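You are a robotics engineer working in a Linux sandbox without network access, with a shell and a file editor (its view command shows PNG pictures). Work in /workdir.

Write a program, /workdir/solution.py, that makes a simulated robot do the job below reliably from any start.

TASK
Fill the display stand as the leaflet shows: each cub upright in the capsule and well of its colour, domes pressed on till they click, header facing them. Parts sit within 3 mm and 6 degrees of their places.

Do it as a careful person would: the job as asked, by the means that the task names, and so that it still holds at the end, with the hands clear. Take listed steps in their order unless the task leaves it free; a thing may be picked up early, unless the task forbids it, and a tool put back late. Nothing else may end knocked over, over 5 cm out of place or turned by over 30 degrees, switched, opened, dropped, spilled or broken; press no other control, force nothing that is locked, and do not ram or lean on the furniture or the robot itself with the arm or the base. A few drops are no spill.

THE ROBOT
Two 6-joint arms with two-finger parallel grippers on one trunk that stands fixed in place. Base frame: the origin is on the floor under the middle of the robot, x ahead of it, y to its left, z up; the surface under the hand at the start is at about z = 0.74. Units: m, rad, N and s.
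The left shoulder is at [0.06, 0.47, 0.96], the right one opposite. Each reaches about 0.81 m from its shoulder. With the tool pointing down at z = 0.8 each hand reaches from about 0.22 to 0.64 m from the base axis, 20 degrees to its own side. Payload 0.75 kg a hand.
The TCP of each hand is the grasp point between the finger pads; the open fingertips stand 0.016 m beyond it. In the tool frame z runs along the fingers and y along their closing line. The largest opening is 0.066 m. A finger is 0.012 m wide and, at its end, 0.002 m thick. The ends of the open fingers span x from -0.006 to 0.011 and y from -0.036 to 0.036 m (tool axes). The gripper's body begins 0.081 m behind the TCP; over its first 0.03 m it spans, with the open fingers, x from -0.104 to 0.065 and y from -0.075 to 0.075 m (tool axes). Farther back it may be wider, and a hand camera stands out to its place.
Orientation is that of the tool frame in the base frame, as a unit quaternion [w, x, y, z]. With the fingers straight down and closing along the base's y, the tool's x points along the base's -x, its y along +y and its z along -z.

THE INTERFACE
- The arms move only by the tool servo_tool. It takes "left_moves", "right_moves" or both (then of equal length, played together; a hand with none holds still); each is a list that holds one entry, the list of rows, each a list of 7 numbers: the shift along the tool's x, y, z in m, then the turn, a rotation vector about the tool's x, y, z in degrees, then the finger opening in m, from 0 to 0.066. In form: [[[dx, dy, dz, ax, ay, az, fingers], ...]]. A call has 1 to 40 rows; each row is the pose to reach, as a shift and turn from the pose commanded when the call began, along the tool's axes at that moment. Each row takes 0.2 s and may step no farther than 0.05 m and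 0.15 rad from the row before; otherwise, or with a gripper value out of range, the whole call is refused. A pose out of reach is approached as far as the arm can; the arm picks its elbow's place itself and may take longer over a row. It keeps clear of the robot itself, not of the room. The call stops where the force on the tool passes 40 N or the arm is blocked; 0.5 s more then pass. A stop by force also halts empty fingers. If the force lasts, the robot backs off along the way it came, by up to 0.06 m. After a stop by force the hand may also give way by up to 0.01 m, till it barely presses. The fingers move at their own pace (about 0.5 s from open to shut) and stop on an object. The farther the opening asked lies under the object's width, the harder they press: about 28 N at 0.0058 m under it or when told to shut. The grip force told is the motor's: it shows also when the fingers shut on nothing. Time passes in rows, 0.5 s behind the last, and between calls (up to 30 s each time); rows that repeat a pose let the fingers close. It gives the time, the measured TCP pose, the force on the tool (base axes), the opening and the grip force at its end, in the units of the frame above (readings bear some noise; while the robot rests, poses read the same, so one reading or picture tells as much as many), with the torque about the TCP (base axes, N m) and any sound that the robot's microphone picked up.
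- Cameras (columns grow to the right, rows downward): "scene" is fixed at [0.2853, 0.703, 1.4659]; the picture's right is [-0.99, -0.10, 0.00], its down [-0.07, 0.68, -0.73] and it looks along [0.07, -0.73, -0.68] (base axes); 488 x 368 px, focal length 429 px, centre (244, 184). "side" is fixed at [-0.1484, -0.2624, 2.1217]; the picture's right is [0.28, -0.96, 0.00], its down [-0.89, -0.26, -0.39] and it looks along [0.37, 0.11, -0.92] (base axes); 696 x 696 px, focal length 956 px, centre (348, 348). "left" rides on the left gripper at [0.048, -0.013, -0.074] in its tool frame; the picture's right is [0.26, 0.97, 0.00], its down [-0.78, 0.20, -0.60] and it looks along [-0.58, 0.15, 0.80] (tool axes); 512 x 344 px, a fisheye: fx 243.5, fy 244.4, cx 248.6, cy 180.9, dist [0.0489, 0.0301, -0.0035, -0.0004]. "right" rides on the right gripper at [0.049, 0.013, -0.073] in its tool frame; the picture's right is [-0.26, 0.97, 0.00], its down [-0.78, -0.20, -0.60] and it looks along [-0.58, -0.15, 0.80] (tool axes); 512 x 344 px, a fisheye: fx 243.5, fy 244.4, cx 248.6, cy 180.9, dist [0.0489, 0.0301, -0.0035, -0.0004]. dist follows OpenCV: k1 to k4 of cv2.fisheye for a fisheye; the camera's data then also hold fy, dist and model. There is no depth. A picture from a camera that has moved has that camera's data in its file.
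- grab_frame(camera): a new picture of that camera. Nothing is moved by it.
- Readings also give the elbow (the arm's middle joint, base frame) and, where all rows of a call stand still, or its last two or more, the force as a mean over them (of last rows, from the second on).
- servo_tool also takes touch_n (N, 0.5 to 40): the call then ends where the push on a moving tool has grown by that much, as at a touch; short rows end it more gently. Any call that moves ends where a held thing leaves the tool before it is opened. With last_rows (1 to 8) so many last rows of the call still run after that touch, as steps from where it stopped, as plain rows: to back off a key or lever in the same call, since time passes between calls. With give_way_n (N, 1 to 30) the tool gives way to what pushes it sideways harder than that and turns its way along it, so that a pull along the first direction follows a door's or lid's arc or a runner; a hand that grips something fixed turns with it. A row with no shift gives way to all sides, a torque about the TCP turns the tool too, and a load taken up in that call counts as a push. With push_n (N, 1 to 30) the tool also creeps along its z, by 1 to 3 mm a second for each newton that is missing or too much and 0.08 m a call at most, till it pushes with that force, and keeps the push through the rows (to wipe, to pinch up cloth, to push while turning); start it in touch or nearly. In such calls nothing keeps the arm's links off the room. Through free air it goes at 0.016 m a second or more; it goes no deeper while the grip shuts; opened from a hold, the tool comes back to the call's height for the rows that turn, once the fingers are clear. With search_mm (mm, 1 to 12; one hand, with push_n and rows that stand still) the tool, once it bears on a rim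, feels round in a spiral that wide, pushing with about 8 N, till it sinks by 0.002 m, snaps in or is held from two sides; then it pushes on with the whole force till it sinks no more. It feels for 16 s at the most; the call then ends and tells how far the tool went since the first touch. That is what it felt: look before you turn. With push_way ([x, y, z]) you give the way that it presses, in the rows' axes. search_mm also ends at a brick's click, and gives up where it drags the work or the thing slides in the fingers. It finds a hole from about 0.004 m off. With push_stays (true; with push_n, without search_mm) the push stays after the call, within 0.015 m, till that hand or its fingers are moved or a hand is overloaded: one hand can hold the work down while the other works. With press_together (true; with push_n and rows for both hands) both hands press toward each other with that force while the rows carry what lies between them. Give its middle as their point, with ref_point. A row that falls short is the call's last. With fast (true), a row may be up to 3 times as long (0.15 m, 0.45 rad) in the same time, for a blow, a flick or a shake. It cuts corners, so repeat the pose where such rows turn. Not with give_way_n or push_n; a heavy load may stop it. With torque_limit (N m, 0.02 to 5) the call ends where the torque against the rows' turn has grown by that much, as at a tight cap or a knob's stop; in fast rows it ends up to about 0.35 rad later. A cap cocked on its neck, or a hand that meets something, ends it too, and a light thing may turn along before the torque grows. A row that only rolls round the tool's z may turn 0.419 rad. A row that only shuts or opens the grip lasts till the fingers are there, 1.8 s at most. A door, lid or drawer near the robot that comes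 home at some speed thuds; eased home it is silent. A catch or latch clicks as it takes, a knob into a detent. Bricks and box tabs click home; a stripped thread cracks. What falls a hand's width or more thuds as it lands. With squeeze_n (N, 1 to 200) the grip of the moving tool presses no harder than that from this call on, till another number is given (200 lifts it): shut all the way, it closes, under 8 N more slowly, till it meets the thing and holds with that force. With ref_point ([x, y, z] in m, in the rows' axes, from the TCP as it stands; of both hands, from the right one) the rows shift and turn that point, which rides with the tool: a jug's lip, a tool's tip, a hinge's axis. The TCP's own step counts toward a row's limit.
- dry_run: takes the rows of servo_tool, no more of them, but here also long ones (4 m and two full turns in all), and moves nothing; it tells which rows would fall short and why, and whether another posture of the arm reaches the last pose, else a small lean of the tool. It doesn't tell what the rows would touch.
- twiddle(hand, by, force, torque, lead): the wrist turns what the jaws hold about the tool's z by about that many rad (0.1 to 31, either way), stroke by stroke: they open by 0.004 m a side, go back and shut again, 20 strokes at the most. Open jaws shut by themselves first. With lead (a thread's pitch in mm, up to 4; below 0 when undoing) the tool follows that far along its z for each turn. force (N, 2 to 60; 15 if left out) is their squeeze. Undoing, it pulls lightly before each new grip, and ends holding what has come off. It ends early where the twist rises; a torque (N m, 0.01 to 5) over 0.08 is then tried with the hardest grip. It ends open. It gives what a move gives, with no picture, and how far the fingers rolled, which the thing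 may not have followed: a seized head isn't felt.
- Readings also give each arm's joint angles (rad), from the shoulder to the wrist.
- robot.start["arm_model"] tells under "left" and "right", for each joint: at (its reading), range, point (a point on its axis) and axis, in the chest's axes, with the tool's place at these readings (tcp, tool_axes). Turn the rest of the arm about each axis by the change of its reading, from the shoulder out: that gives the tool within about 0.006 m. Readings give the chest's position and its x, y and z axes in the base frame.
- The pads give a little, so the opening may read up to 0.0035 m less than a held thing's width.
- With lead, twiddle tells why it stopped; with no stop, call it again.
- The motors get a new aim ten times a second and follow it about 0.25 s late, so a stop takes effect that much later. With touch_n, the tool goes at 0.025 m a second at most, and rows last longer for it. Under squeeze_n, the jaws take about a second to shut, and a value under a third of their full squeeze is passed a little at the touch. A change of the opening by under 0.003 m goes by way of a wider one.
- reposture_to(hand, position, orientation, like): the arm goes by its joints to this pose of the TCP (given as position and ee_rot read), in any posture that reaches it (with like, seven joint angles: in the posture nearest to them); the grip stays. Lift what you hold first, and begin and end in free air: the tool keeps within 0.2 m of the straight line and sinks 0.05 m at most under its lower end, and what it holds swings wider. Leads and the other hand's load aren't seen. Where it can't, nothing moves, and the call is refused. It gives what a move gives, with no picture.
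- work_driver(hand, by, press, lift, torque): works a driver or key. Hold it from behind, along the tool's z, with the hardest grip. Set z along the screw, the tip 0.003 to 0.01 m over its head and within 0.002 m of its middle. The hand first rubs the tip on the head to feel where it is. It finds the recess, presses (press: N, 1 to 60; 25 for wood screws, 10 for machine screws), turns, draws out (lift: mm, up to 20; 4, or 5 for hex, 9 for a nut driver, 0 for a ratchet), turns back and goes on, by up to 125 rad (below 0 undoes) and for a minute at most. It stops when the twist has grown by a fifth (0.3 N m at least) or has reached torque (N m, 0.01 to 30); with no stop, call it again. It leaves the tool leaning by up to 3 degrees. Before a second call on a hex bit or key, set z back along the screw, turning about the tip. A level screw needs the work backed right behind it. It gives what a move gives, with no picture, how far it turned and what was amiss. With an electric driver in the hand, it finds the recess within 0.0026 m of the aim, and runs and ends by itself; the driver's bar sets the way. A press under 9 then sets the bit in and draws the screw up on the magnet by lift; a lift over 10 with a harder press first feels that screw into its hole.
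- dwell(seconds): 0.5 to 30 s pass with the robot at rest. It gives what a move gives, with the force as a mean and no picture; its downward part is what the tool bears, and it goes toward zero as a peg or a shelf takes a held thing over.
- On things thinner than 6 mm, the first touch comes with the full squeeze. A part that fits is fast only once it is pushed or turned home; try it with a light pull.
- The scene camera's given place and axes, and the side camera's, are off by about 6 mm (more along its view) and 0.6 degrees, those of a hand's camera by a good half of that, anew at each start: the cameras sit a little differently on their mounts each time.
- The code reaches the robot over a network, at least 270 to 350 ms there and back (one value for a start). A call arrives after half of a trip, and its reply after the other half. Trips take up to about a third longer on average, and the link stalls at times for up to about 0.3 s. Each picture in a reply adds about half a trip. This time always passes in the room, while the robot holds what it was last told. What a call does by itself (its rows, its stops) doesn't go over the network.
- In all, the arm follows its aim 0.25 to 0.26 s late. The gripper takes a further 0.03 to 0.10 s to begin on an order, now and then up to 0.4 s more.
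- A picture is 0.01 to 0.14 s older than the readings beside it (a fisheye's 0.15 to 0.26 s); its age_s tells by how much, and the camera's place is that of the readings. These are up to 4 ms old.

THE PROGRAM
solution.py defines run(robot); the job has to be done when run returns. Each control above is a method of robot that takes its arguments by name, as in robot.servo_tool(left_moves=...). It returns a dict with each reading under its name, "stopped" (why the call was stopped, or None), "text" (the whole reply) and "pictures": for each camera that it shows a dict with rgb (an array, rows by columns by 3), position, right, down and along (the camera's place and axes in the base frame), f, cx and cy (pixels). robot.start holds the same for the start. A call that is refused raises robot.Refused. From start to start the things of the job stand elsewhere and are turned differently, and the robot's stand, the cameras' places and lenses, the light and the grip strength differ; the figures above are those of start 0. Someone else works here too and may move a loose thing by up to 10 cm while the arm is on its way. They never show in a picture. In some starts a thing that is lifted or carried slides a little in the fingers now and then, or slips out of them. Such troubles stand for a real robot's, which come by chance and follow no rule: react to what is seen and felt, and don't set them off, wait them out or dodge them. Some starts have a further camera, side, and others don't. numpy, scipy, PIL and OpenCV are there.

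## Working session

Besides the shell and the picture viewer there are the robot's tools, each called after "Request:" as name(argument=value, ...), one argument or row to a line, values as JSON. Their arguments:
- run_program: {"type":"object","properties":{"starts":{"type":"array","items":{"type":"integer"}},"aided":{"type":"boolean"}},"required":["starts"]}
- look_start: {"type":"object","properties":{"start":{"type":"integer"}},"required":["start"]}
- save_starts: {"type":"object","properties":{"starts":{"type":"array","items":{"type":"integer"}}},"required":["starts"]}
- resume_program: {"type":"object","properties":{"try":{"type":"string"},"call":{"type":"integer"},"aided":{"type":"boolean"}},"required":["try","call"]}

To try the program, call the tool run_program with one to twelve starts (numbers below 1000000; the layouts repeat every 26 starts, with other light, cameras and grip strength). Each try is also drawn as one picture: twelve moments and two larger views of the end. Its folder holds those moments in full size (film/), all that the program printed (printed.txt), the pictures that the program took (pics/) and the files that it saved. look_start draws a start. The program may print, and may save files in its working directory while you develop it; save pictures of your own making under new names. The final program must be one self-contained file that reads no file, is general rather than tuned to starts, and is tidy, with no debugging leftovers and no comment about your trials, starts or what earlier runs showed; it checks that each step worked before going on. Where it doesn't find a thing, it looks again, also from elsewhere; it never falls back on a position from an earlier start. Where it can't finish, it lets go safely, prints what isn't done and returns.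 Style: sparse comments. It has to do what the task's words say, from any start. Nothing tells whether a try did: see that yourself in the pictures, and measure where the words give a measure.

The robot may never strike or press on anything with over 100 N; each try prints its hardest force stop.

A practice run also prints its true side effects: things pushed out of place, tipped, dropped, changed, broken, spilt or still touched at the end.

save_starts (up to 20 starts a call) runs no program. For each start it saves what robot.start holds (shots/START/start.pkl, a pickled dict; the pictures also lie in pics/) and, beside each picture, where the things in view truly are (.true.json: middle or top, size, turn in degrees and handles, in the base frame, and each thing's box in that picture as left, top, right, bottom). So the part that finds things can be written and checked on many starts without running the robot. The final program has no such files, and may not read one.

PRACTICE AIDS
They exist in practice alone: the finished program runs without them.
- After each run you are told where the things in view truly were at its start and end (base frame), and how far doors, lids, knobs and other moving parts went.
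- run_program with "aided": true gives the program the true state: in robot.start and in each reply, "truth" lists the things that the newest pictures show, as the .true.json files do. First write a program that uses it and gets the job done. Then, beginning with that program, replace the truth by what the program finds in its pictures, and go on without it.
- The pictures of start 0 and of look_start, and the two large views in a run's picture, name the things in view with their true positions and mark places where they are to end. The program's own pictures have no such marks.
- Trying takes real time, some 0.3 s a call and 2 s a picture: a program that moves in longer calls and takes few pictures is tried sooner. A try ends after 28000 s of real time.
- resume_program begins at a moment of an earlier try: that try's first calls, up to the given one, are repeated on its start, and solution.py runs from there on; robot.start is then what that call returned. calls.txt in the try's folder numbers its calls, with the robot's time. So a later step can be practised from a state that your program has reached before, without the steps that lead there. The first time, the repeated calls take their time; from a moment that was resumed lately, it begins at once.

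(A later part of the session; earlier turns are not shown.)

```bash
cd /workdir && cat src/g_plan.py
```

```text
# ---------------------------------------------------------------- planning

TRUNK = np.array([(0, 0, 0, 0.175, 0.7, 0, 0, 0.83), (0, 0, 0, 0.16, 0.7, 0, 0, 0.92),
                  (0.06, 0.47, 0, 0, 0, 0.1, 0, 1.0), (0.06, -0.47, 0, 0, 0, 0.1, 0, 1.0)])
HOVER = 0.045
# The direction, in tool axes, in which a hand camera has the clearest view.
AIM = np.array([-0.35, 0, 0.94])
RELAY_COST, HOPELESS, IMPOSSIBLE = 3.0, 30.0, 250.0
BODY = 0.001 * np.array(
    [(x, y, -81) for x in (-28, 0, 28) for y in range(-75, 76, 25)]
    + [(x, y, -78) for x in (47, 65) for y in (-33, -11, 11, 33)]
    + [(x, y, z) for x, z in ((-55, -90), (-80, -87), (-104, -90), (-104, -130)) for y in (-36, -12, 12, 36)]
    + [(45 * x, 45 * y, z) for x, y, _ in around(8) for z in (-140, -200, -240)])
# Where a part is pinched: height, how far the fingertips reach below that, its width, and the opening for it.
PINCH = {"insert": (0.0105, 0.003, 0.054, OPEN), "cup": (0.0165, 0.0045, 0.049, 0.064),
         "cub": (HEAD[2], 0.0055, 0.022, 0.04), "dome": (0.0045, 0.0025, 0.05, 0.064),
         "card": (0.082, 0.006, 0.003, 0.03)}


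def fingers(opening):
    s = np.array([0, 0.06, 0.14, 0.25, 0.4, 0.6, 0.8, 1])[:, None, None]
    points = np.r_[((1 - s) * FINGER[0, :4] + s * FINGER[0, 4:]).reshape(-1, 3), FINGER[1, :6]]
    return np.r_[finger_points(points, opening, -1), finger_points(points, opening, 1)]


def in_blocks(points, blocks):
    """Each point in the frame of each block: along, across and height."""
    dx, dy = points[..., 0, None] - blocks[:, 0], points[..., 1, None] - blocks[:, 1]
    cos, sin = np.cos(blocks[:, 2]), np.sin(blocks[:, 2])
    return cos * dx + sin * dy, cos * dy - sin * dx, points[..., -1, None]


def room_beside(points, blocks):
    """How far each point lies outside each block, seen from above."""
    x, y, _ = in_blocks(points, blocks)
    x, y = np.abs(x) - blocks[:, 3], np.abs(y) - blocks[:, 4]
    return np.hypot(np.maximum(x, 0), np.maximum(y, 0)) + np.minimum(np.maximum(x, y), 0) - blocks[:, 5]


def crowding(hands, points, blocks, scale=0.003):
    """Grows as points of the hand come near blocks or the table. Points far from the fingertips need more room."""
    if hands.ndim > 2 and len(hands) > 64:
        return np.concatenate([crowding(some, points, blocks, scale) for some in np.array_split(hands, len(hands) // 32)])
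    margin = 0.08 * np.maximum(FINGER[0, 0, 2] - points[:, 2], 0)[:, None]
    points = apply(hands, points)
    near = norm(blocks[:, :2] - hands[..., :2, 3].reshape(-1, 1, 2), axis=-1).min(0)
    blocks = blocks[near < 0.24 + norm(blocks[:, 3:6], axis=1)]
    z = points[..., 2:]
    room = np.concatenate([np.maximum(room_beside(points, blocks) - margin, 3 * (z - margin - blocks[:, 7])),
                           3 * (z - margin - TABLE) + 0.004], -1).min(-2)
    return 5 * (np.exp(-np.maximum(room, -0.03) / scale) + 20 * np.maximum(-room, 0) / scale).sum(-1)


def straining(arm, hands):
    """Grows as joints near their limits, and near poses at which the arm has fallen short."""
    slack = arm.slack(hands)
    cost = np.where(slack < -0.09, HOPELESS * (1 - slack), 2 * np.exp(-slack / 0.08))
    for T in arm.failed:
        cost = cost + 8 * np.exp(-(((hands - T) * (3, 3, 3, 18)) ** 2).sum((-1, -2)))
    return cost


def hidden(points, eye, blocks):
    """Which points lie behind or inside blocks."""
    facing = np.arctan2(eye[1] - blocks[:, 1], eye[0] - blocks[:, 0])
    blocks = np.c_[blocks[:, :2], np.where(blocks[:, 5] > 0, facing, blocks[:, 2]), blocks[:, 3:]]
    half = blocks[:, 3:5] + blocks[:, 5:6] * (0.8, 1)
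    low, high = np.c_[-half, blocks[:, 6]], np.c_[half, blocks[:, 7]]
    start, end = (np.stack(np.broadcast_arrays(*in_blocks(p, blocks)), -1) for p in (points, eye[None]))
    a, b = (low - start) / (end - start + 1e-12), (high - start) / (end - start + 1e-12)
    enter, leave = np.minimum(a, b).max(-1), np.maximum(a, b).min(-1)
    return ((enter < leave) & (leave > 0.01) & (enter < 1)).any(-1)


@functools.lru_cache(None)
def holds(kind):
    """Hand poses in a part's frame, by way of holding and heading, as it is picked and once the fingers have squared it,
    and how awkward each is. A small part is best held under the camera, and a cub by its face and the back of its head."""
    height, depth = PINCH[kind][:2]
    long = kind in LONG
    headings = np.arange(0, 360, 180 if long else 10) * DEG
    leans = np.arange(-45, {"card": 76, "cub": 106}.get(kind, 61), 5 if long else 7.5) * DEG
    places = {"insert": (0, -0.015, 0.015), "card": np.arange(-0.09, 0.091, 0.015)}.get(kind, (0,))
    skews = (0, -5, 5, -10, 10, -15, 15, -20, 20, -27, 27) if kind == "card" else (0,)
    best_lean, give = {"cub": (-24, 30), "dome": (-10, 40), "cup": (-5, 45), "insert": (-10, 35), "card": (0, 45)}[kind]
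    picking, holding, awkward = [], [], []
    for lean, x, skew in itertools.product(leans, places, skews):
        side = np.sin(lean)
        beyond = (depth - 0.0049 * abs(side) + 0.003 * side ** 2) / max(np.cos(lean), 0.25 if long else 0.6)
        pad = np.array([0.0034 + 0.003 * side, 0, max(0.0164 - beyond, 0.006)])
        for hands, rot in ((picking, rx(skew * DEG) @ pointing(headings, lean)), (holding, pointing(headings, lean))):
            hands.append(pose((x, 0, height) - rot @ pad, rot))
        awkward.append(((lean / DEG - best_lean) / give) ** 2 + (x / (0.07 if kind == "card" else 0.015)) ** 2 + (skew / 5) ** 2)
    across = np.minimum((np.sin(headings) / 0.15) ** 2, 2.5) + 2.5 * np.minimum((np.sin(2 * headings) / 0.5) ** 2, 1)
    return np.array(picking), np.array(holding), np.array(awkward)[:, None] + across * (kind == "cub")


def squared(in_hand):
    """A flat-sided part's pose in the hand, once the fingers have squared it."""
    pad, normal = pose((0.003, 0, 0.013)), in_hand[:3, 1] * np.sign(in_hand[1, 1])
    T = pad @ pose(rot=turn(np.arccos(min(normal[1], 1)) * unit(np.cross(normal, (0, 1, 0))))) @ inv(pad) @ in_hand
    return shifted(T, (0, -T[1, 3], 0))


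def arm_blocks(arm):
    """Columns round an arm's hand and forearm."""
    T, q = arm.tcp, arm.motor
    wrist, elbow = T[:3, 3] - HAND * T[:3, 2], arm.shoulder + UPPER_ARM * (rz(q[0]) @ ry(q[1] + ELBOW_BEND))[:, 2]
    spots = [(apply(T, (-0.02, 0, -0.09)), 0.09)] + [(wrist + s * (elbow - wrist), 0.05) for s in (0, 0.3, 0.6)]
    return np.array([(x, y, 0, 0, 0, radius, z - radius, z + radius) for (x, y, z), radius in spots])


def varied(hands, costs):
    """Which hand poses are the cheapest, leaving out those that are alike."""
    chosen = []
    for i in np.argsort(costs)[:600]:
        if len(chosen) < 50 and all(norm(apart(hands[i], hands[j]) * (8, 8, 8, 1, 1, 1)) > 0.2 for j in chosen):
            chosen.append(i)
    return chosen


class Leg:
    """One pick and place by one arm."""

    def __init__(self, cost, arm, hold, goal):
        self.cost, self.arm, self.hold, self.goal = cost, arm, hold, goal


def cheapest(legs):
    return min(legs, key=lambda leg: leg.cost)


class Planner:
    def __init__(self, arms, scene):
        self.arms, self.scene = arms, scene

    def blocks(self, thing=None, T=None):
        """Everything but a thing and, if it stands at T, the capsule that it is part of."""
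        others = [other for other in self.scene.things if other.T is not None and other is not thing]
        if T is not None and thing.kind in CLOUDS:
            others = [other for other in others
                      if other.kind not in CLOUDS or norm((other.middle() - thing.middle(T))[:2]) > 0.02]
        return np.concatenate([TRUNK] + [other.blocks() for other in others])

    def efforts(self, thing, T, hands, blocks=None):
        """For each arm, the cost of standing and hovering at hand poses with a thing at T."""
        costs = np.array([np.maximum(straining(arm, hands), straining(arm, shifted(hands, 1.2 * HOVER * UP)))
                          + RELAY_COST * (arm.held not in (None, thing)) for arm in self.arms])
        costs += (hands[..., 2, 1] / 0.15) ** 2 * (thing.kind != "card")
        costs += HOPELESS * ((hands[..., 2, :3] @ BODY.T).min(-1) + hands[..., 2, 3] < TABLE + 0.004)
        worth = costs.min(0) < HOPELESS
        costs[:, ~worth] += 30 * HOPELESS
        if blocks is not None and worth.any():
            costs[:, worth] += (crowding(hands[worth], fingers(PINCH[thing.kind][3]), blocks)
                                + crowding(hands[worth], BODY, np.r_[blocks, thing.blocks(T)]))
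        return costs

    def ends(self, thing, T, blocks=None):
        hands, T = holds(thing.kind)[T is not thing.T], shifted(T, max(TABLE - thing.lowest(T), 0) * UP)
        return self.efforts(thing, T, T @ hands, blocks)

    def effort_at(self, arm, goal):
        """The cost of putting a thing down as it is held."""
        hands = goal[None] @ inv(arm.held.in_hand)
        return self.efforts(arm.held, goal, hands, self.blocks(arm.held))[self.arms.index(arm), 0]

    def best_leg(self, thing, pick, place, goal):
        hands, _, awkward = holds(thing.kind)
        free = thing.kind in ROUND
        total = pick + awkward + (place.min(-1, keepdims=True) if free else place)
        arm, way, heading = np.unravel_index(total.argmin(), total.shape)
        if free:
            goal = goal @ hands[way, place[arm, way].argmin()] @ inv(hands[way, heading])
        return Leg(total.min(), self.arms[arm], hands[way, heading], goal)

    def free_spots(self, thing):
        """Bare places on the table, with what each costs."""
        spots = flat(0, 0)[None].repeat(27 * 61, 0)
        spots[:, :2, 3] = np.mgrid[0.25:0.515:0.01, -0.3:0.305:0.01].reshape(2, -1).T
        off_table = [(0, 0, 0, self.scene.edge + 0.015, 1, 0, 0, TABLE + 0.016)]
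        blocks = np.concatenate([self.blocks(thing), off_table]
                                + [tray.footprint() for tray in self.scene.trays if tray.T is not None])
        room = room_beside(spots[:, :3, 3], blocks).min(1)
        chosen = []
        for k in np.argsort(-room):
            if room[k] > min(thing.reach, 0.027) + 0.02 and all(norm(spots[k] - spots[j]) > 0.035 for j in chosen):
                chosen.append(k)
        return spots[chosen], blocks

    def handover(self, card, k, gives, giving, place):
        """The best way for arm k, with one of some holds at their costs, to hand the card to the other arm.
        Returns the cost, which hold it is, the card's pose in the air and the other arm's hold."""
        _, takes, awkward = holds(card.kind)
        spots = np.array([flat(x, y, yaw * DEG, 0.83) for x in (0.3, 0.36, 0.42) for y in (-0.08, 0, 0.08)
                          for yaw in range(0, 360, 15)])
        cloud, sides = np.r_[fingers(PINCH[card.kind][3])[::2], BODY], []
        for arm, hands, costs in ((self.arms[k], gives, giving), (self.arms[1 - k], takes, place[1 - k] + awkward)):
            hands, costs = hands.reshape(-1, 4, 4), np.ravel(costs)
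            chosen = varied(hands, costs)
            in_air = [straining(arm, spots[:, None] @ hands[chosen] @ pose(-back * UP)) for back in (0, 0.05)]
            sides.append((chosen, costs[chosen] + np.mean(in_air, 0), apply(hands[chosen], cloud)))
        (given, giving, giver), (taken, taking, taker) = sides
        room = np.array([[cdist(a, b).min() for b in taker] for a in giver])
        total = giving[:, :, None] + taking[:, None] + 20 * np.exp(-(room - 0.02) / 0.012)
        total += crowding(spots, card.underside(), self.blocks(card), 0.012)[:, None, None]
        spot, i, j = np.unravel_index(total.argmin(), total.shape)
        return total.min(), given[i], spots[spot], takes.reshape(-1, 4, 4)[taken[j]]

    def passing(self, arm, goal):
        """Where an arm best holds out the card, and how the other best takes it: if it can, so as to mount it."""
        card = arm.held
        place = self.ends(card, goal, self.blocks(card))
        return self.handover(card, self.arms.index(arm), inv(card.in_hand), 0, np.minimum(place, place.min() + 15))[2:]

    def relay(self, thing, pick, place, rest=np.eye(4)):
        """The best leg to a free spot, on which the thing rests in a given way, and from which it goes on."""
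        (spots, taken), blocks = self.free_spots(thing), self.blocks(thing)

        def by_way_of(spot, blocks=None):
            there = self.ends(thing, spot @ rest, blocks)
            leg = self.best_leg(thing, pick, there, spot @ rest)
            leg.cost += RELAY_COST + self.best_leg(thing, there, place, spot).cost
            leg.cost += norm(spot[:3, 3] - thing.T[:3, 3]) + crowding(spot, thing.underside() + 0.004 * UP, taken, 0.004)
            return leg

        yaws = [0] if thing.kind in ROUND else range(0, 360, 20)
        spots = sorted((T for spot in spots for T in turned(spot, yaws)), key=lambda spot: by_way_of(spot).cost)
        return cheapest(by_way_of(spot, blocks) for spot in spots[:12] + spots[12:120:9])

    def next_leg(self, thing, goal):
        """The move that takes a thing to its goal or, where that is easier, to where it can get there from.
        A lying cub may have to be turned on the table before it can be stood up."""
        pick, place = (self.ends(thing, T, self.blocks(thing, T)) for T in (thing.T, goal))
        legs = [self.best_leg(thing, pick, place, goal)]
        if legs[0].cost < RELAY_COST + pick.min() + place.min():
            return legs[0]
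        if thing.kind == "card":
            picking, holding, awkward = holds(thing.kind)
            for k, arm in enumerate(self.arms):
                cost, way, spot, _ = self.handover(thing, k, holding, pick[k] + awkward, place)
                legs.append(Leg(RELAY_COST + cost, arm, picking.reshape(-1, 4, 4)[way], spot))
        else:
            legs.append(self.relay(thing, pick, place))
        if thing.kind == "cub" and tilt_of(thing.T) > 60 * DEG:
            standing = RELAY_COST + self.ends(thing, flat(0.45, 0.2), TRUNK).min((0, 2), keepdims=True)
            rest = inv(flat(*thing.middle()[:2])) @ thing.resting(thing.T[:3, :3], TABLE)
            legs.append(self.relay(thing, pick, standing, rest))
        return cheapest(legs)

    def push_for(self, thing, leg):
        """The shift that a long part needs away from the trunk, as far as there is room, for a hand to fit over it."""
        away = unit(thing.T[:3, 1] * (1, 1, 0)) * np.sign(thing.T[0, 1])
        lack = TRUNK[0, 3] + 0.008 - apply(leg.arm.as_read(thing.T @ leg.hold), BODY)[:, 0].min()
        blocks = self.blocks(thing)[len(TRUNK):]
        for shift in np.arange(lack, 0.011, -0.002):
            if room_beside(apply(shifted(thing.T, shift * away), thing.underside()), blocks).min() > 0.01:
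                return shift * away
        return None

    def spot_for(self, arm):
        """A free place on the table for the thing as it is held."""
        thing = arm.held
        spots, taken = self.free_spots(thing)
        goals = np.concatenate([turned(spot, range(0, 360, 20)) for spot in spots[:25]])
        hands = goals @ inv(thing.in_hand)
        cost = self.efforts(thing, goals[0], hands)[self.arms.index(arm)]
        cost += crowding(hands, self.outline(arm), taken) + norm(hands[:, :3, 3] - arm.tcp[:3, 3], axis=1)
        return goals[cost.argmin()]

    def vantage(self, arm, point, distance, dislike):
        """A pose from which the hand's camera looks at a point. dislike prices the directions of view."""
        leans, headings = np.meshgrid(np.arange(-20, 56, 7.5) * DEG, np.arange(0, 360, 10) * DEG)
        rot = pointing(headings.ravel(), leans.ravel())
        aims = rot @ AIM
        hands = pose(point - distance * aims - rot @ arm.mount[:3, 3], rot)
        cost = straining(arm, hands) + dislike(aims) + (arm.ik(hands)[:, 5] / 2.5) ** 2
        cost += crowding(hands, self.outline(arm), self.obstacles(arm), 0.012)
        return hands[cost.argmin()], cost.min()

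    def obstacles(self, arm):
        return np.r_[self.blocks(arm.held), arm_blocks(arm.other)]

    def outline(self, arm, opening=0):
        """Points on the hand and on what it holds."""
        points = np.r_[fingers(max(opening, arm.gap)), BODY]
        return np.r_[points, apply(arm.held.in_hand, arm.held.underside())] if arm.held else points

    def route(self, arm, goal, opening):
        """Poses that lead to a goal by the lowest path that keeps well clear of everything."""
        points, blocks = self.outline(arm, opening), self.obstacles(arm)
        ends, paths = np.array([arm.polar(arm.tcp), arm.polar(goal)]), []
        for rise, back, lean in itertools.product((0, 0.02, 0.04, 0.07, 0.1, 0.14, 0.19), (0, 0.05, 0.12), (1, 0.2)):
            over = ends.copy()
            over[:, 2] = np.maximum(ends[:, 2], ends[:, 2].min() + rise)
            over[:, 0] = np.minimum(over[:, 0], np.sqrt(0.575 ** 2 - (over[:, 2] + HAND * np.cos(over[:, 4])
                                                                      - arm.shoulder[2]) ** 2))
            over[:, 0] = np.where(over[:, 2] > ends[:, 2], over[:, 0], ends[:, 0])
            inner = np.c_[np.minimum(over[:, 0], over[:, 0].max() - back), over[:, 1:4], lean * over[:, 4:]]
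            stations = [ends[0], over[0], inner[0], inner[1], over[1], ends[1]]
            poses = arm.sweep(stations, 0.02)
            cost = crowding(poses, points, blocks, 0.012).mean() + 0.3 * straining(arm, poses).mean()
            paths.append((cost + 4 * rise + 3 * back - 0.5 * lean, stations))
        return arm.sweep(min(paths, key=lambda path: path[0])[1])
```

```bash
cd /workdir && cat src/h_scene.py; for f in story flow calls moves cubs; do echo "# $f"; cat tools/$f.py; done
```

```text
# ---------------------------------------------------------------- what is where

LEAST_SCORE = {"stand": 0.45, "insert": 0.65, "card": 0.62, "cup tray": 0.5, "cub tray": 0.55, "leaflet": 0.55,
               "cup": 0.7, "cub": 0.4, "dome": 0.7}
# The share of a thing's edges that fit when its pose is beyond doubt, and below which it isn't there.
SURE = {"stand": 0.6, "insert": 0.6, "cup": 0.6, "cub": 0.74, "dome": 0.5, "card": 0.65}
LEAST_SHARE = {"stand": 0.35, "insert": 0.4, "cup": 0.35, "cub": 0.5, "dome": 0.33, "card": 0.35}
RESTING, ASKEW = prior((10, 10, 3), (0.7, 0.7, 9)), prior((10, 10, 5), (12, 12, 12))
# How freely a part sits in the hand, in mm and degrees along the tool's axes, and the angles it may swing by.
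# A dome's outline says nothing of its tilt.
IN_HAND = {"insert": ((3, 1.5, 2), (0.7, 3, 0.7), range(-8, 9, 4)), "cup": ((3, 1.5, 2), (3, 4, 3), range(-30, 31, 10)),
           "cub": ((3, 1.5, 2), (3, 4, 3), range(-30, 31, 10)), "dome": ((3, 1.5, 2), (0.1, 0.1, 0.1), [0]),
           "card": ((4, 0.2, 4), (0.1, 4, 0.1), range(-20, 21, 4))}
# Heights of the seats over the insert's underside.
SEAT = {"cup": 0.006, "cub": 0.010, "dome": 0.0245}


class Scene:
    def __init__(self):
        self.stand, self.insert, self.card, self.holder = map(Thing, ("stand", "insert", "card", "holder"))
        self.cups, self.cubs, self.domes = ([Thing(kind, colour) for colour in COLOURS] for kind in SEAT)
        self.trays, self.leaflet = [Thing("cup tray"), Thing("cub tray")], Thing("leaflet")
        self.parts = [self.insert, *self.cups, *self.cubs, *self.domes, self.card]
        self.things = [self.stand, *self.parts, self.holder, *self.trays, self.leaflet]
        self.stand.mounted, self.edge = True, 0.17

    def place_of(self, thing):
        """Where a part belongs, in the stand's frame."""
        if thing is self.card:
            return pose((0, 0.036, 0.008))
        recess = pose((0, -0.0112, 0.008))
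        return recess if thing is self.insert else shifted(recess, well(thing.colour) + SEAT[thing.kind] * UP)

    def goal_of(self, thing):
        return self.stand.T @ self.place_of(thing)

    def floor(self, point):
        """The height of the table or tray under a point."""
        inside = [room_beside(point, tray.footprint()) < 0 for tray in self.trays if tray.T is not None]
        return TABLE + 0.004 * np.any(inside)

    def free_cells(self, thing):
        """The cells that no other thing takes up and where this one has not been looked for in vain."""
        free = CELLS[..., 0] > (0.55 if thing is self.leaflet else self.edge - 0.01)
        under = [*self.trays, self.holder] + self.display * (thing.kind == "cub" and self.insert.mounted)
        for other in self.things:
            if other.T is not None and other is not thing and other not in under:
                room = 0.11 if thing is self.leaflet else 0.012
                free = free & (room_beside(CELLS, other.footprint())[..., 0] > room * (not thing.kind.endswith("tray")))
        for point in thing.absent:
            free = free & (norm(CELLS - point[:2], axis=-1) > 0.025)
        return free

    def find(self, views, things, near=None):
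        """Places things by pictures, the clearest of each kind first. Those that don't show are left without a pose."""
        allowed = True if near is None else norm(CELLS - near[:2], axis=-1) < 0.18
        for kind in LEAST_SCORE:
            wanted = [thing for thing in things if thing.kind == kind]
            chart = Chart(views, self.card if wanted and kind in CLOUDS and self.card.T is not None else None)
            for thing in wanted:
                thing.T = None
            while wanted:
                matches = [(*chart.match(thing, allowed & self.free_cells(thing)), thing) for thing in wanted]
                score, T, thing = max(matches, key=lambda match: match[0])
                wanted.remove(thing)
                if score > LEAST_SCORE[kind]:
                    thing.T = shifted(T, (self.floor(T[:3, 3]) - TABLE) * (kind in CLOUDS) * UP)
        if self.stand in things and self.stand.T is not None:
            views = sorted(views, key=lambda view: norm(view.pose[:3, 3] - self.stand.T[:3, 3]))
            views = [view for view in views if in_view(view, self.stand) > 0.7][:5]
            self.stand.T = max(turned(self.stand.T, (0, 180)),
                               key=lambda T: sum(sight(view, stand_edges, T)[1] for view in views))
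        if self.card in things and self.card.T is not None:
            self.holder.T = shifted(self.card.T, -0.006 * UP)

    def shape_of(self, things):
        """The edges of things that nothing hides, as one body in the frame of the first."""
        T = things[0].T
        solid = [thing for thing in self.things if thing.T is not None and thing.kind != "dome"]
        blocks = [np.concatenate([other.blocks() for other in solid if other is not thing] + [TRUNK]) for thing in things]

        def shape(eye):
            edges = []
            for thing, others in zip(things, blocks):
                relative = inv(T) @ thing.T
                for edge in thing.edges(apply(inv(relative), eye)):
                    edges.append(edge.only(~hidden(apply(thing.T, edge.points), apply(T, eye), others)).moved(relative))
            return joined(edges)

        return shape

    def measure(self, things, view, weights, poses=None, span=0.0, plane=LEVEL):
        """Fits things, as one body, to a picture, beginning at the likeliest of some poses of the first.
        Returns that thing's pose and the share of the edges that fit."""
        shape, poses, fits = self.shape_of(things), [things[0].T] if poses is None else poses, []
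        for start in (search(view, shape, poses, span, plane) if span else poses)[:1 + min(len(poses) // 6, 5)]:
            no_spin = np.r_[0, 0, 0, start[:3, 2]] * 500 * (things[0].kind in ROUND)
            fits.append(fit([view], [shape], [start], [np.vstack([weights, no_spin])])[0][:2])
        return max(fits, key=lambda result: result[1])

    def guesses(self, thing, known):
        """Ever wider guesses at how a loose thing lies: poses, and how firmly to keep to them."""
        seat = self.goal_of(thing)
        at_seat = norm((thing.middle() - seat[:3, 3])[:2]) < 0.025
        floor = seat[2, 3] if at_seat else self.floor(thing.middle())
        turns = [0] if known or thing.kind in ROUND else range(0, 360, 15) if thing.kind == "cub" else range(-6, 7, 3)
        if tilt_of(thing.T) < 3 * DEG:
            for lift in (0, 0.006, -0.006):
                yield turned(thing.resting(rz(yaw_of(thing.T)), floor + lift), turns), RESTING
        yield turned(thing.T, [0] if thing.kind in ROUND else (-6, 0, 6)), ASKEW
        if thing.kind in CLOUDS and not known and at_seat:
            yield [seat @ pose(0.002 * UP, turn(tilt * DEG * way) @ rz(spin * DEG)) for tilt in (16, 32, 48)
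                   for way in around(12) for spin in ((-30, 0, 30) if thing.kind == "cub" else [0])], ASKEW
        elif thing.kind in ("cup", "cub") and not known:
            spins = range(0, 360, 45) if thing.kind == "cub" else [0]
            tilts = (0, 85) if thing.kind == "cub" else (0, 25, 60, 95, 135, 180)
            yield [thing.resting(rz(yaw * DEG) @ ry(tilt * DEG) @ rz(spin * DEG), floor) for tilt in tilts
                   for yaw in range(0, 360, 20) for spin in (spins if tilt else [0])], ASKEW

    def see_loose(self, thing, view, known=False):
        """Measures a thing near where it is thought, or known, to be. False if it isn't there."""
        best = (None, LEAST_SHARE[thing.kind] - 0.05)
        for poses, weights in self.guesses(thing, known):
            T, share = self.measure([thing], view, weights, poses, 0.006 if known else 0.018)
            best = (T, share) if share > best[1] + 0.05 else best
            if share > SURE[thing.kind] or thing.kind == "dome" and share > LEAST_SHARE["dome"]:
                break
        if best[0] is not None:
            thing.T = best[0]
        return best[0] is not None

    def see_card(self, view):
        """Measures the card from its front or back. False if it isn't there."""
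        T, share = self.measure([self.card], view, prior((10, 10, 5), (4, 4, 8)), turned(self.card.T, (-6, 0, 6)), 0.018)
        if share > LEAST_SHARE["card"]:
            self.card.T = T
        return share > LEAST_SHARE["card"]

    @property
    def display(self):
        return [member for member in (self.stand, self.insert, *self.cups) if member.mounted]

    def move_display(self, T):
        change = T @ inv(self.stand.T)
        for thing in self.things:
            if thing.mounted:
                thing.T = change @ thing.T

    def see_display(self, view, doubt, thing=None):
        """Measures the stand and what is mounted on it, lastly the cup that a thing goes into.
        doubt is how many mm off it may be. False if it isn't there."""
        T, share = self.measure(self.display, view, prior((doubt, doubt, min(doubt, 5)), (1, 1, doubt / 2)),
                                turned(levelled(self.stand.T), np.array([-1, 0, 1]) * doubt / 8), 0.0012 * doubt)
        if share < LEAST_SHARE["stand"]:
            return False
        if thing and thing.kind in LONG:
            # Over a long part, a camera looks along the stand and can't tell how far that way it lies.
            T = T @ pose((apply(inv(T), self.stand.T[:3, 3])[0], 0, 0))
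        self.move_display(T)
        if thing and thing.kind in ("cub", "dome"):
            cup = self.cups[COLOURS.index(thing.colour)]
            T, share = self.measure([cup], view, prior((0.7, 0.7, 0.4), (0.1, 0.1, 0.1)))
            if share > LEAST_SHARE["cup"]:
                self.move_display(shifted(self.stand.T, T[:3, 3] - cup.T[:3, 3]))
        return True

    def ends_fit(self, view):
        """True if the edges that run across the display fit a picture. The others would fit anywhere along it."""
        shape, weights = self.shape_of(self.display), prior((5, 5, 5), (1, 1, 2))
        T, _ = self.measure(self.display, view, weights, span=0.009)
        return fit([view], [lambda eye: [edge.only(np.abs(edge.along[:, 0]) < 0.7) for edge in shape(eye)]],
                   [T], [10 * weights], [2])[0][1] > 0.5

    def register(self, view, things):
        """Corrects a picture's place by things in it. False if they don't show."""
        T, share = self.measure(things, view, prior((10, 10, 6), (1, 1, 2)), span=0.018)
        if share > LEAST_SHARE[things[0].kind]:
            view.correction = things[0].T @ inv(T)
        return share > LEAST_SHARE[things[0].kind]

    def see_against_display(self, thing, views, weights):
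        """Measures a long part and the display together, in pictures from two sides. False if they don't show."""
        (stand, share, _), (T, own_share, _) = fit(
            views, [self.shape_of(self.display), self.shape_of([thing])], [levelled(self.stand.T), thing.T],
            [prior((5, 5, 5), (0.4, 0.4, 2)), weights])
        if share < LEAST_SHARE["stand"] or own_share < LEAST_SHARE[thing.kind]:
            return False
        self.move_display(stand)
        thing.T = T
        return True

    def error_of(self, thing, views):
        """How far a part is off its seat: mm sideways and in height, degrees of tilt and of turn. None if it isn't there."""
        thing.T = self.goal_of(thing)
        if len(views) > 1:
            self.register(views[1], self.display)
            weights = prior((4, 4, 4), (2, 2, 2))
            if thing is self.card:
                weights = prior((1, 0.2, 4), (0.7, 2, 0.1), thing.T[:3, :3])
                stuck = [thing.T @ pose(z * UP, ry(a * DEG)) for z in np.arange(0, 0.03, 0.006) for a in (0, -3, 3, -7, 7)]
                thing.T, _ = self.measure([thing], views[1], weights, stuck, 0.0015, thing.T[:3, [0, 2]].T)
            seen = self.see_against_display(thing, views, weights)
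        else:
            poses = turned(thing.T, range(0, 360, 10) if thing.kind == "cub" else [0])
            thing.T, share = self.measure([thing], views[0], prior((2, 2, 1.5), (5, 5, 12)), poses, 0.003)
            seen = share > LEAST_SHARE[thing.kind]
        error = apart(thing.T, self.goal_of(thing))
        middle = 1000 * (thing.middle() - thing.middle(self.goal_of(thing)))
        return np.array([norm(middle[:2]), max(middle[2], 0), norm(error[3:5]) / DEG, error[5] / DEG]) if seen else None

    def see_held(self, arm, view):
        """Measures how a thing sits between the fingers, where it may have slid. False if it can't be made out."""
        thing, hand = arm.held, arm.tcp
        shifts, turns, slides = IN_HAND[thing.kind]
        weights = prior(shifts, turns, hand[:3, :3])
        span, plane = 0.0075, LEVEL
        if thing is self.card:
            thing.T, span, plane = hand @ squared(thing.in_hand), 0.018, hand[:3, [0, 2]].T
        T, share = self.measure([thing], view, weights)
        if share < SURE[thing.kind]:
            pad = pose((0.003, 0, 0.013))
            slid = [hand @ pad @ pose((0, 0, z), ry(angle * DEG)) @ inv(hand @ pad) @ thing.T
                    for z in (0, 0.004) for angle in slides]
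            T, share = max((T, share), self.measure([thing], view, weights / 1.5, slid, span, plane),
                           key=lambda result: result[1] + 0.1 * (result[0] is T))
        if share > LEAST_SHARE[thing.kind]:
            thing.T, thing.in_hand = T, inv(hand) @ T
        return share > LEAST_SHARE[thing.kind]
# story
# story.py RUN from to "true name" index: at each picture, believed and true place of a thing, and the fits' shares
exec(open('/workdir/tools/lib.py').read())
L=load(sys.argv[1]); a,b=map(int,sys.argv[2:4]); F={}; i=int(sys.argv[5]); n=0; K=Scene().things[i]
for g in L:
    if g['k']=='fit': F.setdefault(g['n'],[]).append(g)
get=lambda e,n:([t for t in e['truth'] or [] if t['name']==n]+[None])[0]
for e in L:
    n=e.get('n',n)
    if not a<=n<=b: continue
    if e['k']=='pic' and e['tag']!='survey':
        s=e['state'][i][2]; t=get(e,sys.argv[4])
        print(e['n'],e['h'][0],e['tag'],'-' if s is None else '%.0f %.0f %.0f y%.0f'%(*K.middle(s)*1000,yaw_of(s)/DEG),'|',t and '%.0f %.0f %.0f y%.0f t%.0f'%(*np.array(t['centre'])*1000,t['yaw'],t['tilt']),' '.join('%s:%.2f'%(g['what'].split()[-1][:3] if g['who']!='joint' else 'J',g['share']) for g in F.get(e['n'],[]))[:70])
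    if e['k']=='note': print(e['text'])
# flow
# flow.py RUN from to: who made the calls, run-length coded
exec(open('/workdir/tools/lib.py').read())
L=load(sys.argv[1]); a,b=map(int,sys.argv[2:4]); out=[]; n=0
for e in L:
    n=e.get('n',n)
    if not a<=n<=b: continue
    w=None
    if e['k']=='send': w=e['h'][0]+':'+[x for x in e['who'] if x not in('steer','settle','descend','unload','follow','grip','nudge','<lambda>')+()][-1] if any(x not in('steer','settle','descend','unload','follow','grip','nudge') for x in e['who']) else None
    if e['k']=='note': w='"'+e['text'][:50]+'"'
    if w and (not out or out[-1][1]!=w): out.append((n,w))
print(' '.join('%d %s'%o for o in out))
# calls
# calls.py RUN from to: the hand's pose at each call, relative to the first
exec(open('/workdir/tools/lib.py').read())
run=[r.split('/')[-1] for r in glob.glob('/workdir/runs/'+sys.argv[1]+'*')][0]; L=load(run); lo,hi=int(sys.argv[2]),int(sys.argv[3]); A={h:Arm(Fake(L[0]['start']),h) for h in('left','right')}; T0={}
f=lambda v:' '.join('%5.1f'%x for x in v)
for e in L:
    if not lo<=e.get('n',-1)<=hi: continue
    if e['k']=='call': o=e['o']
    if e['k']=='send':
        a=A[e['h']]; T=a.fk(e['q']); T0.setdefault(e['h'],T); d=apart(T,T0[e['h']]); c=apart(a.fk(e['c']),T)
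        print(e['n'],e['h'][0],e['who'][-1][:6].ljust(6),f(d[:3]*1000),'|',f(d[3:]/DEG),'| cmd',f(c[:3]*1000),'| gap %.1f'%(o[e['h']+'_finger_gap']*1000),'F',' '.join('%.0f'%x for x in o[e['h']+'_force']),o.get('heard') or '',(o.get('stopped') or '')[:40])
    if e['k']=='pic' and len(sys.argv)>4:
        print('   ',e['n'],' '.join('%s %.0f %.0f %.0f y%.0f t%d'%(t['name'][-4:],*np.array(t['centre'])*1000,t['yaw'],t['tilt']) for t in e['truth'] if any(t['name'].startswith(w) for w in sys.argv[4:]) and norm(np.subtract(t['centre'],A[e['h']].fk(e['q'])[:3,3]))<(0.2 if 'card' in t['name'] else .06)))
# moves
# moves.py RUN name [name...]: when things truly moved (by more than 3 mm or 3 degrees) between pictures
exec(open('/workdir/tools/lib.py').read())
L=load(sys.argv[1])
for name in sys.argv[2:]:
    last=None; out=[]
    for e in L:
        if e['k']!='pic': continue
        for t in e['truth'] or []:
            if t['name']==name:
                x=np.r_[np.array(t['centre'])*1000,t['yaw'],t['tilt']]
                if last is None or np.abs(x-last).max()>3: out.append('%d-%d:%.0f %.0f %.0f y%.0f t%.0f'%(pn if last is not None else 0,e['n'],*x)); last=x
                pn=e['n']
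    print(name,'; '.join(out))
# cubs
# cubs.py RUNS: each cub at its last look before letting go and after: believed and true offset from the cup, in the cub's frame
exec(open('/workdir/tools/lib.py').read())
for run in sorted(r.split('/')[-1] for p in sys.argv[1:] for r in glob.glob('/workdir/runs/'+p) if glob.glob(r+'/log.pkl')):
    L=load(run); P=[e for e in L if e['k']=='pic']; F={}
    for g in L:
        if g['k']=='fit': F.setdefault(g['n'],{})[g['i']]=g['T']
    for e,e2 in zip(P,P[1:]):
        if e['held'] in(5,6,7) and e['tag']=='see_both' and e2['tag']=='check':
            c=COLOURS[e['held']-5]; s=''
            for x in(e,e2):
                T={t['name']:t for t in x['truth']}; R=rz(T['display stand']['yaw']*DEG)
                d=R.T@np.subtract(T[c+' cub']['centre'],T[c+' capsule cup']['centre'])*1000
                s+=' | true %4.1f %4.1f %4.1f t%-2d y%2.0f'%(*d,T[c+' cub']['tilt'],wrap((T[c+' cub']['yaw']-T['display stand']['yaw'])*DEG)/DEG)
            f=F[e['n']]; b=R.T@(f[e['held']][:3,3]-f[e['held']-3][:3,3])*1000; A=Arm(Fake(L[0]['start']),e['h']); H=A.fk(e['q']+e['off'])
            print(run[-7:],e['n'],c[0],e['h'][0],'bel %4.1f %4.1f %4.1f t%.0f'%(*b,tilt_of(f[e['held']])/DEG)+s,'lean %.0f head %.0f'%(A.polar(H)[4]/DEG,(np.arctan2(-H[0,1],H[1,1])/DEG-T['display stand']['yaw']+180)%360-180))
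```

```bash
cd /workdir && export OMP_NUM_THREADS=1; ls runs/034_start17; cat runs/034_start17/printed.txt | cut -c1-150 | tail -30; python tools/flow.py 034_start17 0 2000 | cut -c1-5000; python tools/moves.py 034_start17 "header card" "display stand" "card holder" | cut -c1-2500
```

```text
calls.txt
film
film.png
log.pkl
log.pkl.1
pics
printed.txt
solution.py
the left arm was stopped on its way
the card could not be made out
the card could not be made out
the card could not be made out
the card could not be made out
the right arm was stopped on its way
the card could not be made out
the card could not be made out
the pink cub could not be put in place
not done: pink cub, blue cub, yellow cub, pink dome, blue dome, yellow dome, card
calls 279 cpu 58 t 703.6 MB 422
1 l:travel 2 r:travel 3 l:travel 22 r:travel 44 r:pick 47 r:take 48 r:rise 51 r:travel 52 l:travel 56 r:glide 64 r:sink 68 r:release 69 r:rise 72 "placed insert [0.1 0.4 1.4 0.1]" 73 l:travel 74 r:travel 76 r:pick 79 r:take 80 r:rise 84 r:travel 87 r:glide 92 r:sink 95 r:release 96 r:rise 98 "placed pink cup [0.6 0.  1.6 0. ]" 101 r:travel 103 r:pick 106 r:take 107 r:rise 110 r:travel 113 r:glide 117 r:sink 120 r:release 121 r:rise 123 "placed blue cup [ 0.1  0.1  0.8 -0. ]" 125 r:travel 127 r:pick 130 r:take 131 r:rise 135 r:travel 138 r:glide 144 r:sink 147 r:release 148 r:rise 150 "placed yellow cup [0.4 0.  2.1 0. ]" 151 r:travel 152 l:travel 155 l:pick 160 l:take 161 l:pick 162 l:rise 165 l:travel 173 "the left arm was stopped on its way" 174 l:rise 177 l:travel 178 r:travel 179 "the card could not be made out" 180 l:rise 182 r:travel 183 l:travel 184 r:travel 185 "the card could not be made out" 186 l:rise 188 r:travel 189 l:travel 190 r:travel 191 "the card could not be made out" 192 l:rise 194 r:travel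 195 l:travel 196 r:travel 197 "the card could not be made out" 198 l:rise 201 l:travel 202 r:travel 210 "the right arm was stopped on its way" 211 l:rise 214 r:travel 215 l:travel 235 r:travel 257 l:travel 258 r:travel 259 "the card could not be made out" 260 l:rise 262 r:travel 263 l:travel 264 r:travel 265 "the card could not be made out" 265 "the pink cub could not be put in place" 266 l:rise 268 r:travel 271 l:travel 273 l:set_down 276 l:release 277 l:rise 279 l:travel 279 "not done: pink cub, blue cub, yellow cub, pink dom"
header card 0-4:663 146 801 y-92 t2; 156-164:650 148 848 y-93 t10; 164-179:355 -64 848 y-28 t24; 185-191:351 -66 847 y-28 t24; 197-216:289 514 927 y-172 t69; 216-218:388 434 943 y-136 t73; 218-220:576 451 957 y172 t83; 220-222:477 281 920 y124 t73; 222-224:459 181 945 y158 t82; 224-226:353 166 928 y64 t63; 226-228:285 151 881 y169 t63; 228-230:303 179 884 y95 t82; 230-233:295 46 901 y-118 t66; 233-236:253 492 922 y-172 t69; 253-259:347 -67 840 y-28 t32; 265-272:356 -106 817 y-99 t14
display stand 0-4:499 -78 759 y102 t0; 253-259:503 -108 759 y112 t0
card holder 0-12:661 146 752 y-92 t0; 156-164:660 150 752 y-93 t0
```

```bash
cd /workdir && export OMP_NUM_THREADS=1; python tools/calls.py 034_start17 154 179 | cut -c1-170; sed -n '165,174p' runs/034_start17/calls.txt | cut -c1-300
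```

```text
154 l follow   0.0   0.0   0.0 |   0.0   0.0   0.0 | cmd   1.9   4.2   1.5 | gap 30.0 F -22 3 -0  
155 l steer    0.4   1.5 -29.3 |   0.5  -0.6  -0.1 | cmd   1.6   6.9  -3.0 | gap 30.0 F 4 -2 2  
157 l steer    3.6   4.8 -42.7 |   0.5  -0.2  -0.2 | cmd   2.5   6.0   0.5 | gap 30.0 F -22 3 2  
158 l steer    3.1   5.0 -40.9 |   0.5   0.0  -0.2 | cmd   2.5   5.2   3.9 | gap 30.0 F -10 1 1  
159 l unload   2.9   5.2 -40.8 |   0.5   0.1  -0.2 | cmd   3.9   3.3  10.5 | gap 30.0 F 0 -1 -3  
160 l grip     1.9   4.2 -41.0 |   0.2   0.4  -0.3 | cmd   4.9   4.3  10.7 | gap 1.6 F 6 0 0  
161 l steer  -14.4   9.4 -38.1 |   0.9   1.0   0.7 | cmd   1.0  -4.2  22.2 | gap 1.3 F 27 -5 -6  
162 l steer  -15.4   7.3 -18.7 |   0.7   0.2  -0.0 | cmd   0.5  -1.7  16.1 | gap 1.3 F 18 -3 -5  
163 l steer  -17.1   7.4   4.8 |   0.5   1.4   0.8 | cmd   2.6  -1.8  21.1 | gap 1.3 F 1 0 -6  
165 l follow -391.6 256.4 163.9 |  38.6 -27.6 -75.5 | cmd -18.1  -2.0 -12.1 | gap 4.1 F 26 -1 18  
166 l grip   -391.9 256.5 163.9 |  38.6 -27.6 -75.5 | cmd   0.3  -0.1  -0.0 | gap 4.1 F 25 -0 17  
167 l nudge  -400.3 255.0 174.7 |  36.5 -26.1 -76.3 | cmd   8.7   1.4   9.2 | gap 3.9 F 9 -1 4  
168 l follow -466.0 244.8 333.7 |  32.5 -22.7 -79.6 | cmd   0.0   0.0   0.0 | gap 1.3 F 3 2 4  
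169 l grip   -466.4 244.5 333.4 |  32.3 -22.6 -79.8 | cmd   0.4   0.3   0.3 | gap 1.3 F 4 2 6  
170 l nudge  -466.7 244.4 333.5 |  32.4 -22.6 -79.8 | cmd   0.0   0.0   0.0 | gap 1.3 F 2 2 2  
171 l follow -467.1 244.5 333.5 |  32.3 -22.5 -79.8 | cmd  -0.0   0.0   0.0 | gap 1.3 F 1 1 -1  
172 l grip   -467.1 244.8 333.5 |  32.4 -22.4 -79.8 | cmd  -0.0  -0.3  -0.0 | gap 1.3 F 1 3 2  
173 l nudge  -467.0 244.2 333.5 |  32.4 -22.4 -79.8 | cmd   0.0   0.0   0.0 | gap 1.3 F 0 2 1  
174 l steer  -466.0 244.0 334.9 |  32.7 -22.8 -79.7 | cmd  -0.0   0.0   0.0 | gap 1.3 F -3 0 -7  
175 l steer  -464.2 244.0 336.9 |  32.9 -23.0 -79.8 | cmd   0.0   0.0   0.0 | gap 1.3 F -2 -3 -8  
177 l follow -380.9 -264.4  37.9 |  -1.4  11.4  65.6 | cmd  -6.9  -3.5   2.5 | gap 1.3 F 1 -1 3  
178 r follow   0.0   0.0   0.0 |   0.0   0.0   0.0 | cmd   0.9   5.0   2.6 | gap 64.1 F -4 -5 -0  
165 382.2 s servo_tool
166 383.7 s servo_tool
167 385.6 s servo_tool
168 388.5 s servo_tool
169 389.9 s servo_tool
170 390.9 s servo_tool
171 392.1 s servo_tool
172 393.5 s servo_tool
173 394.6 s servo_tool
174 395.8 s servo_tool
```

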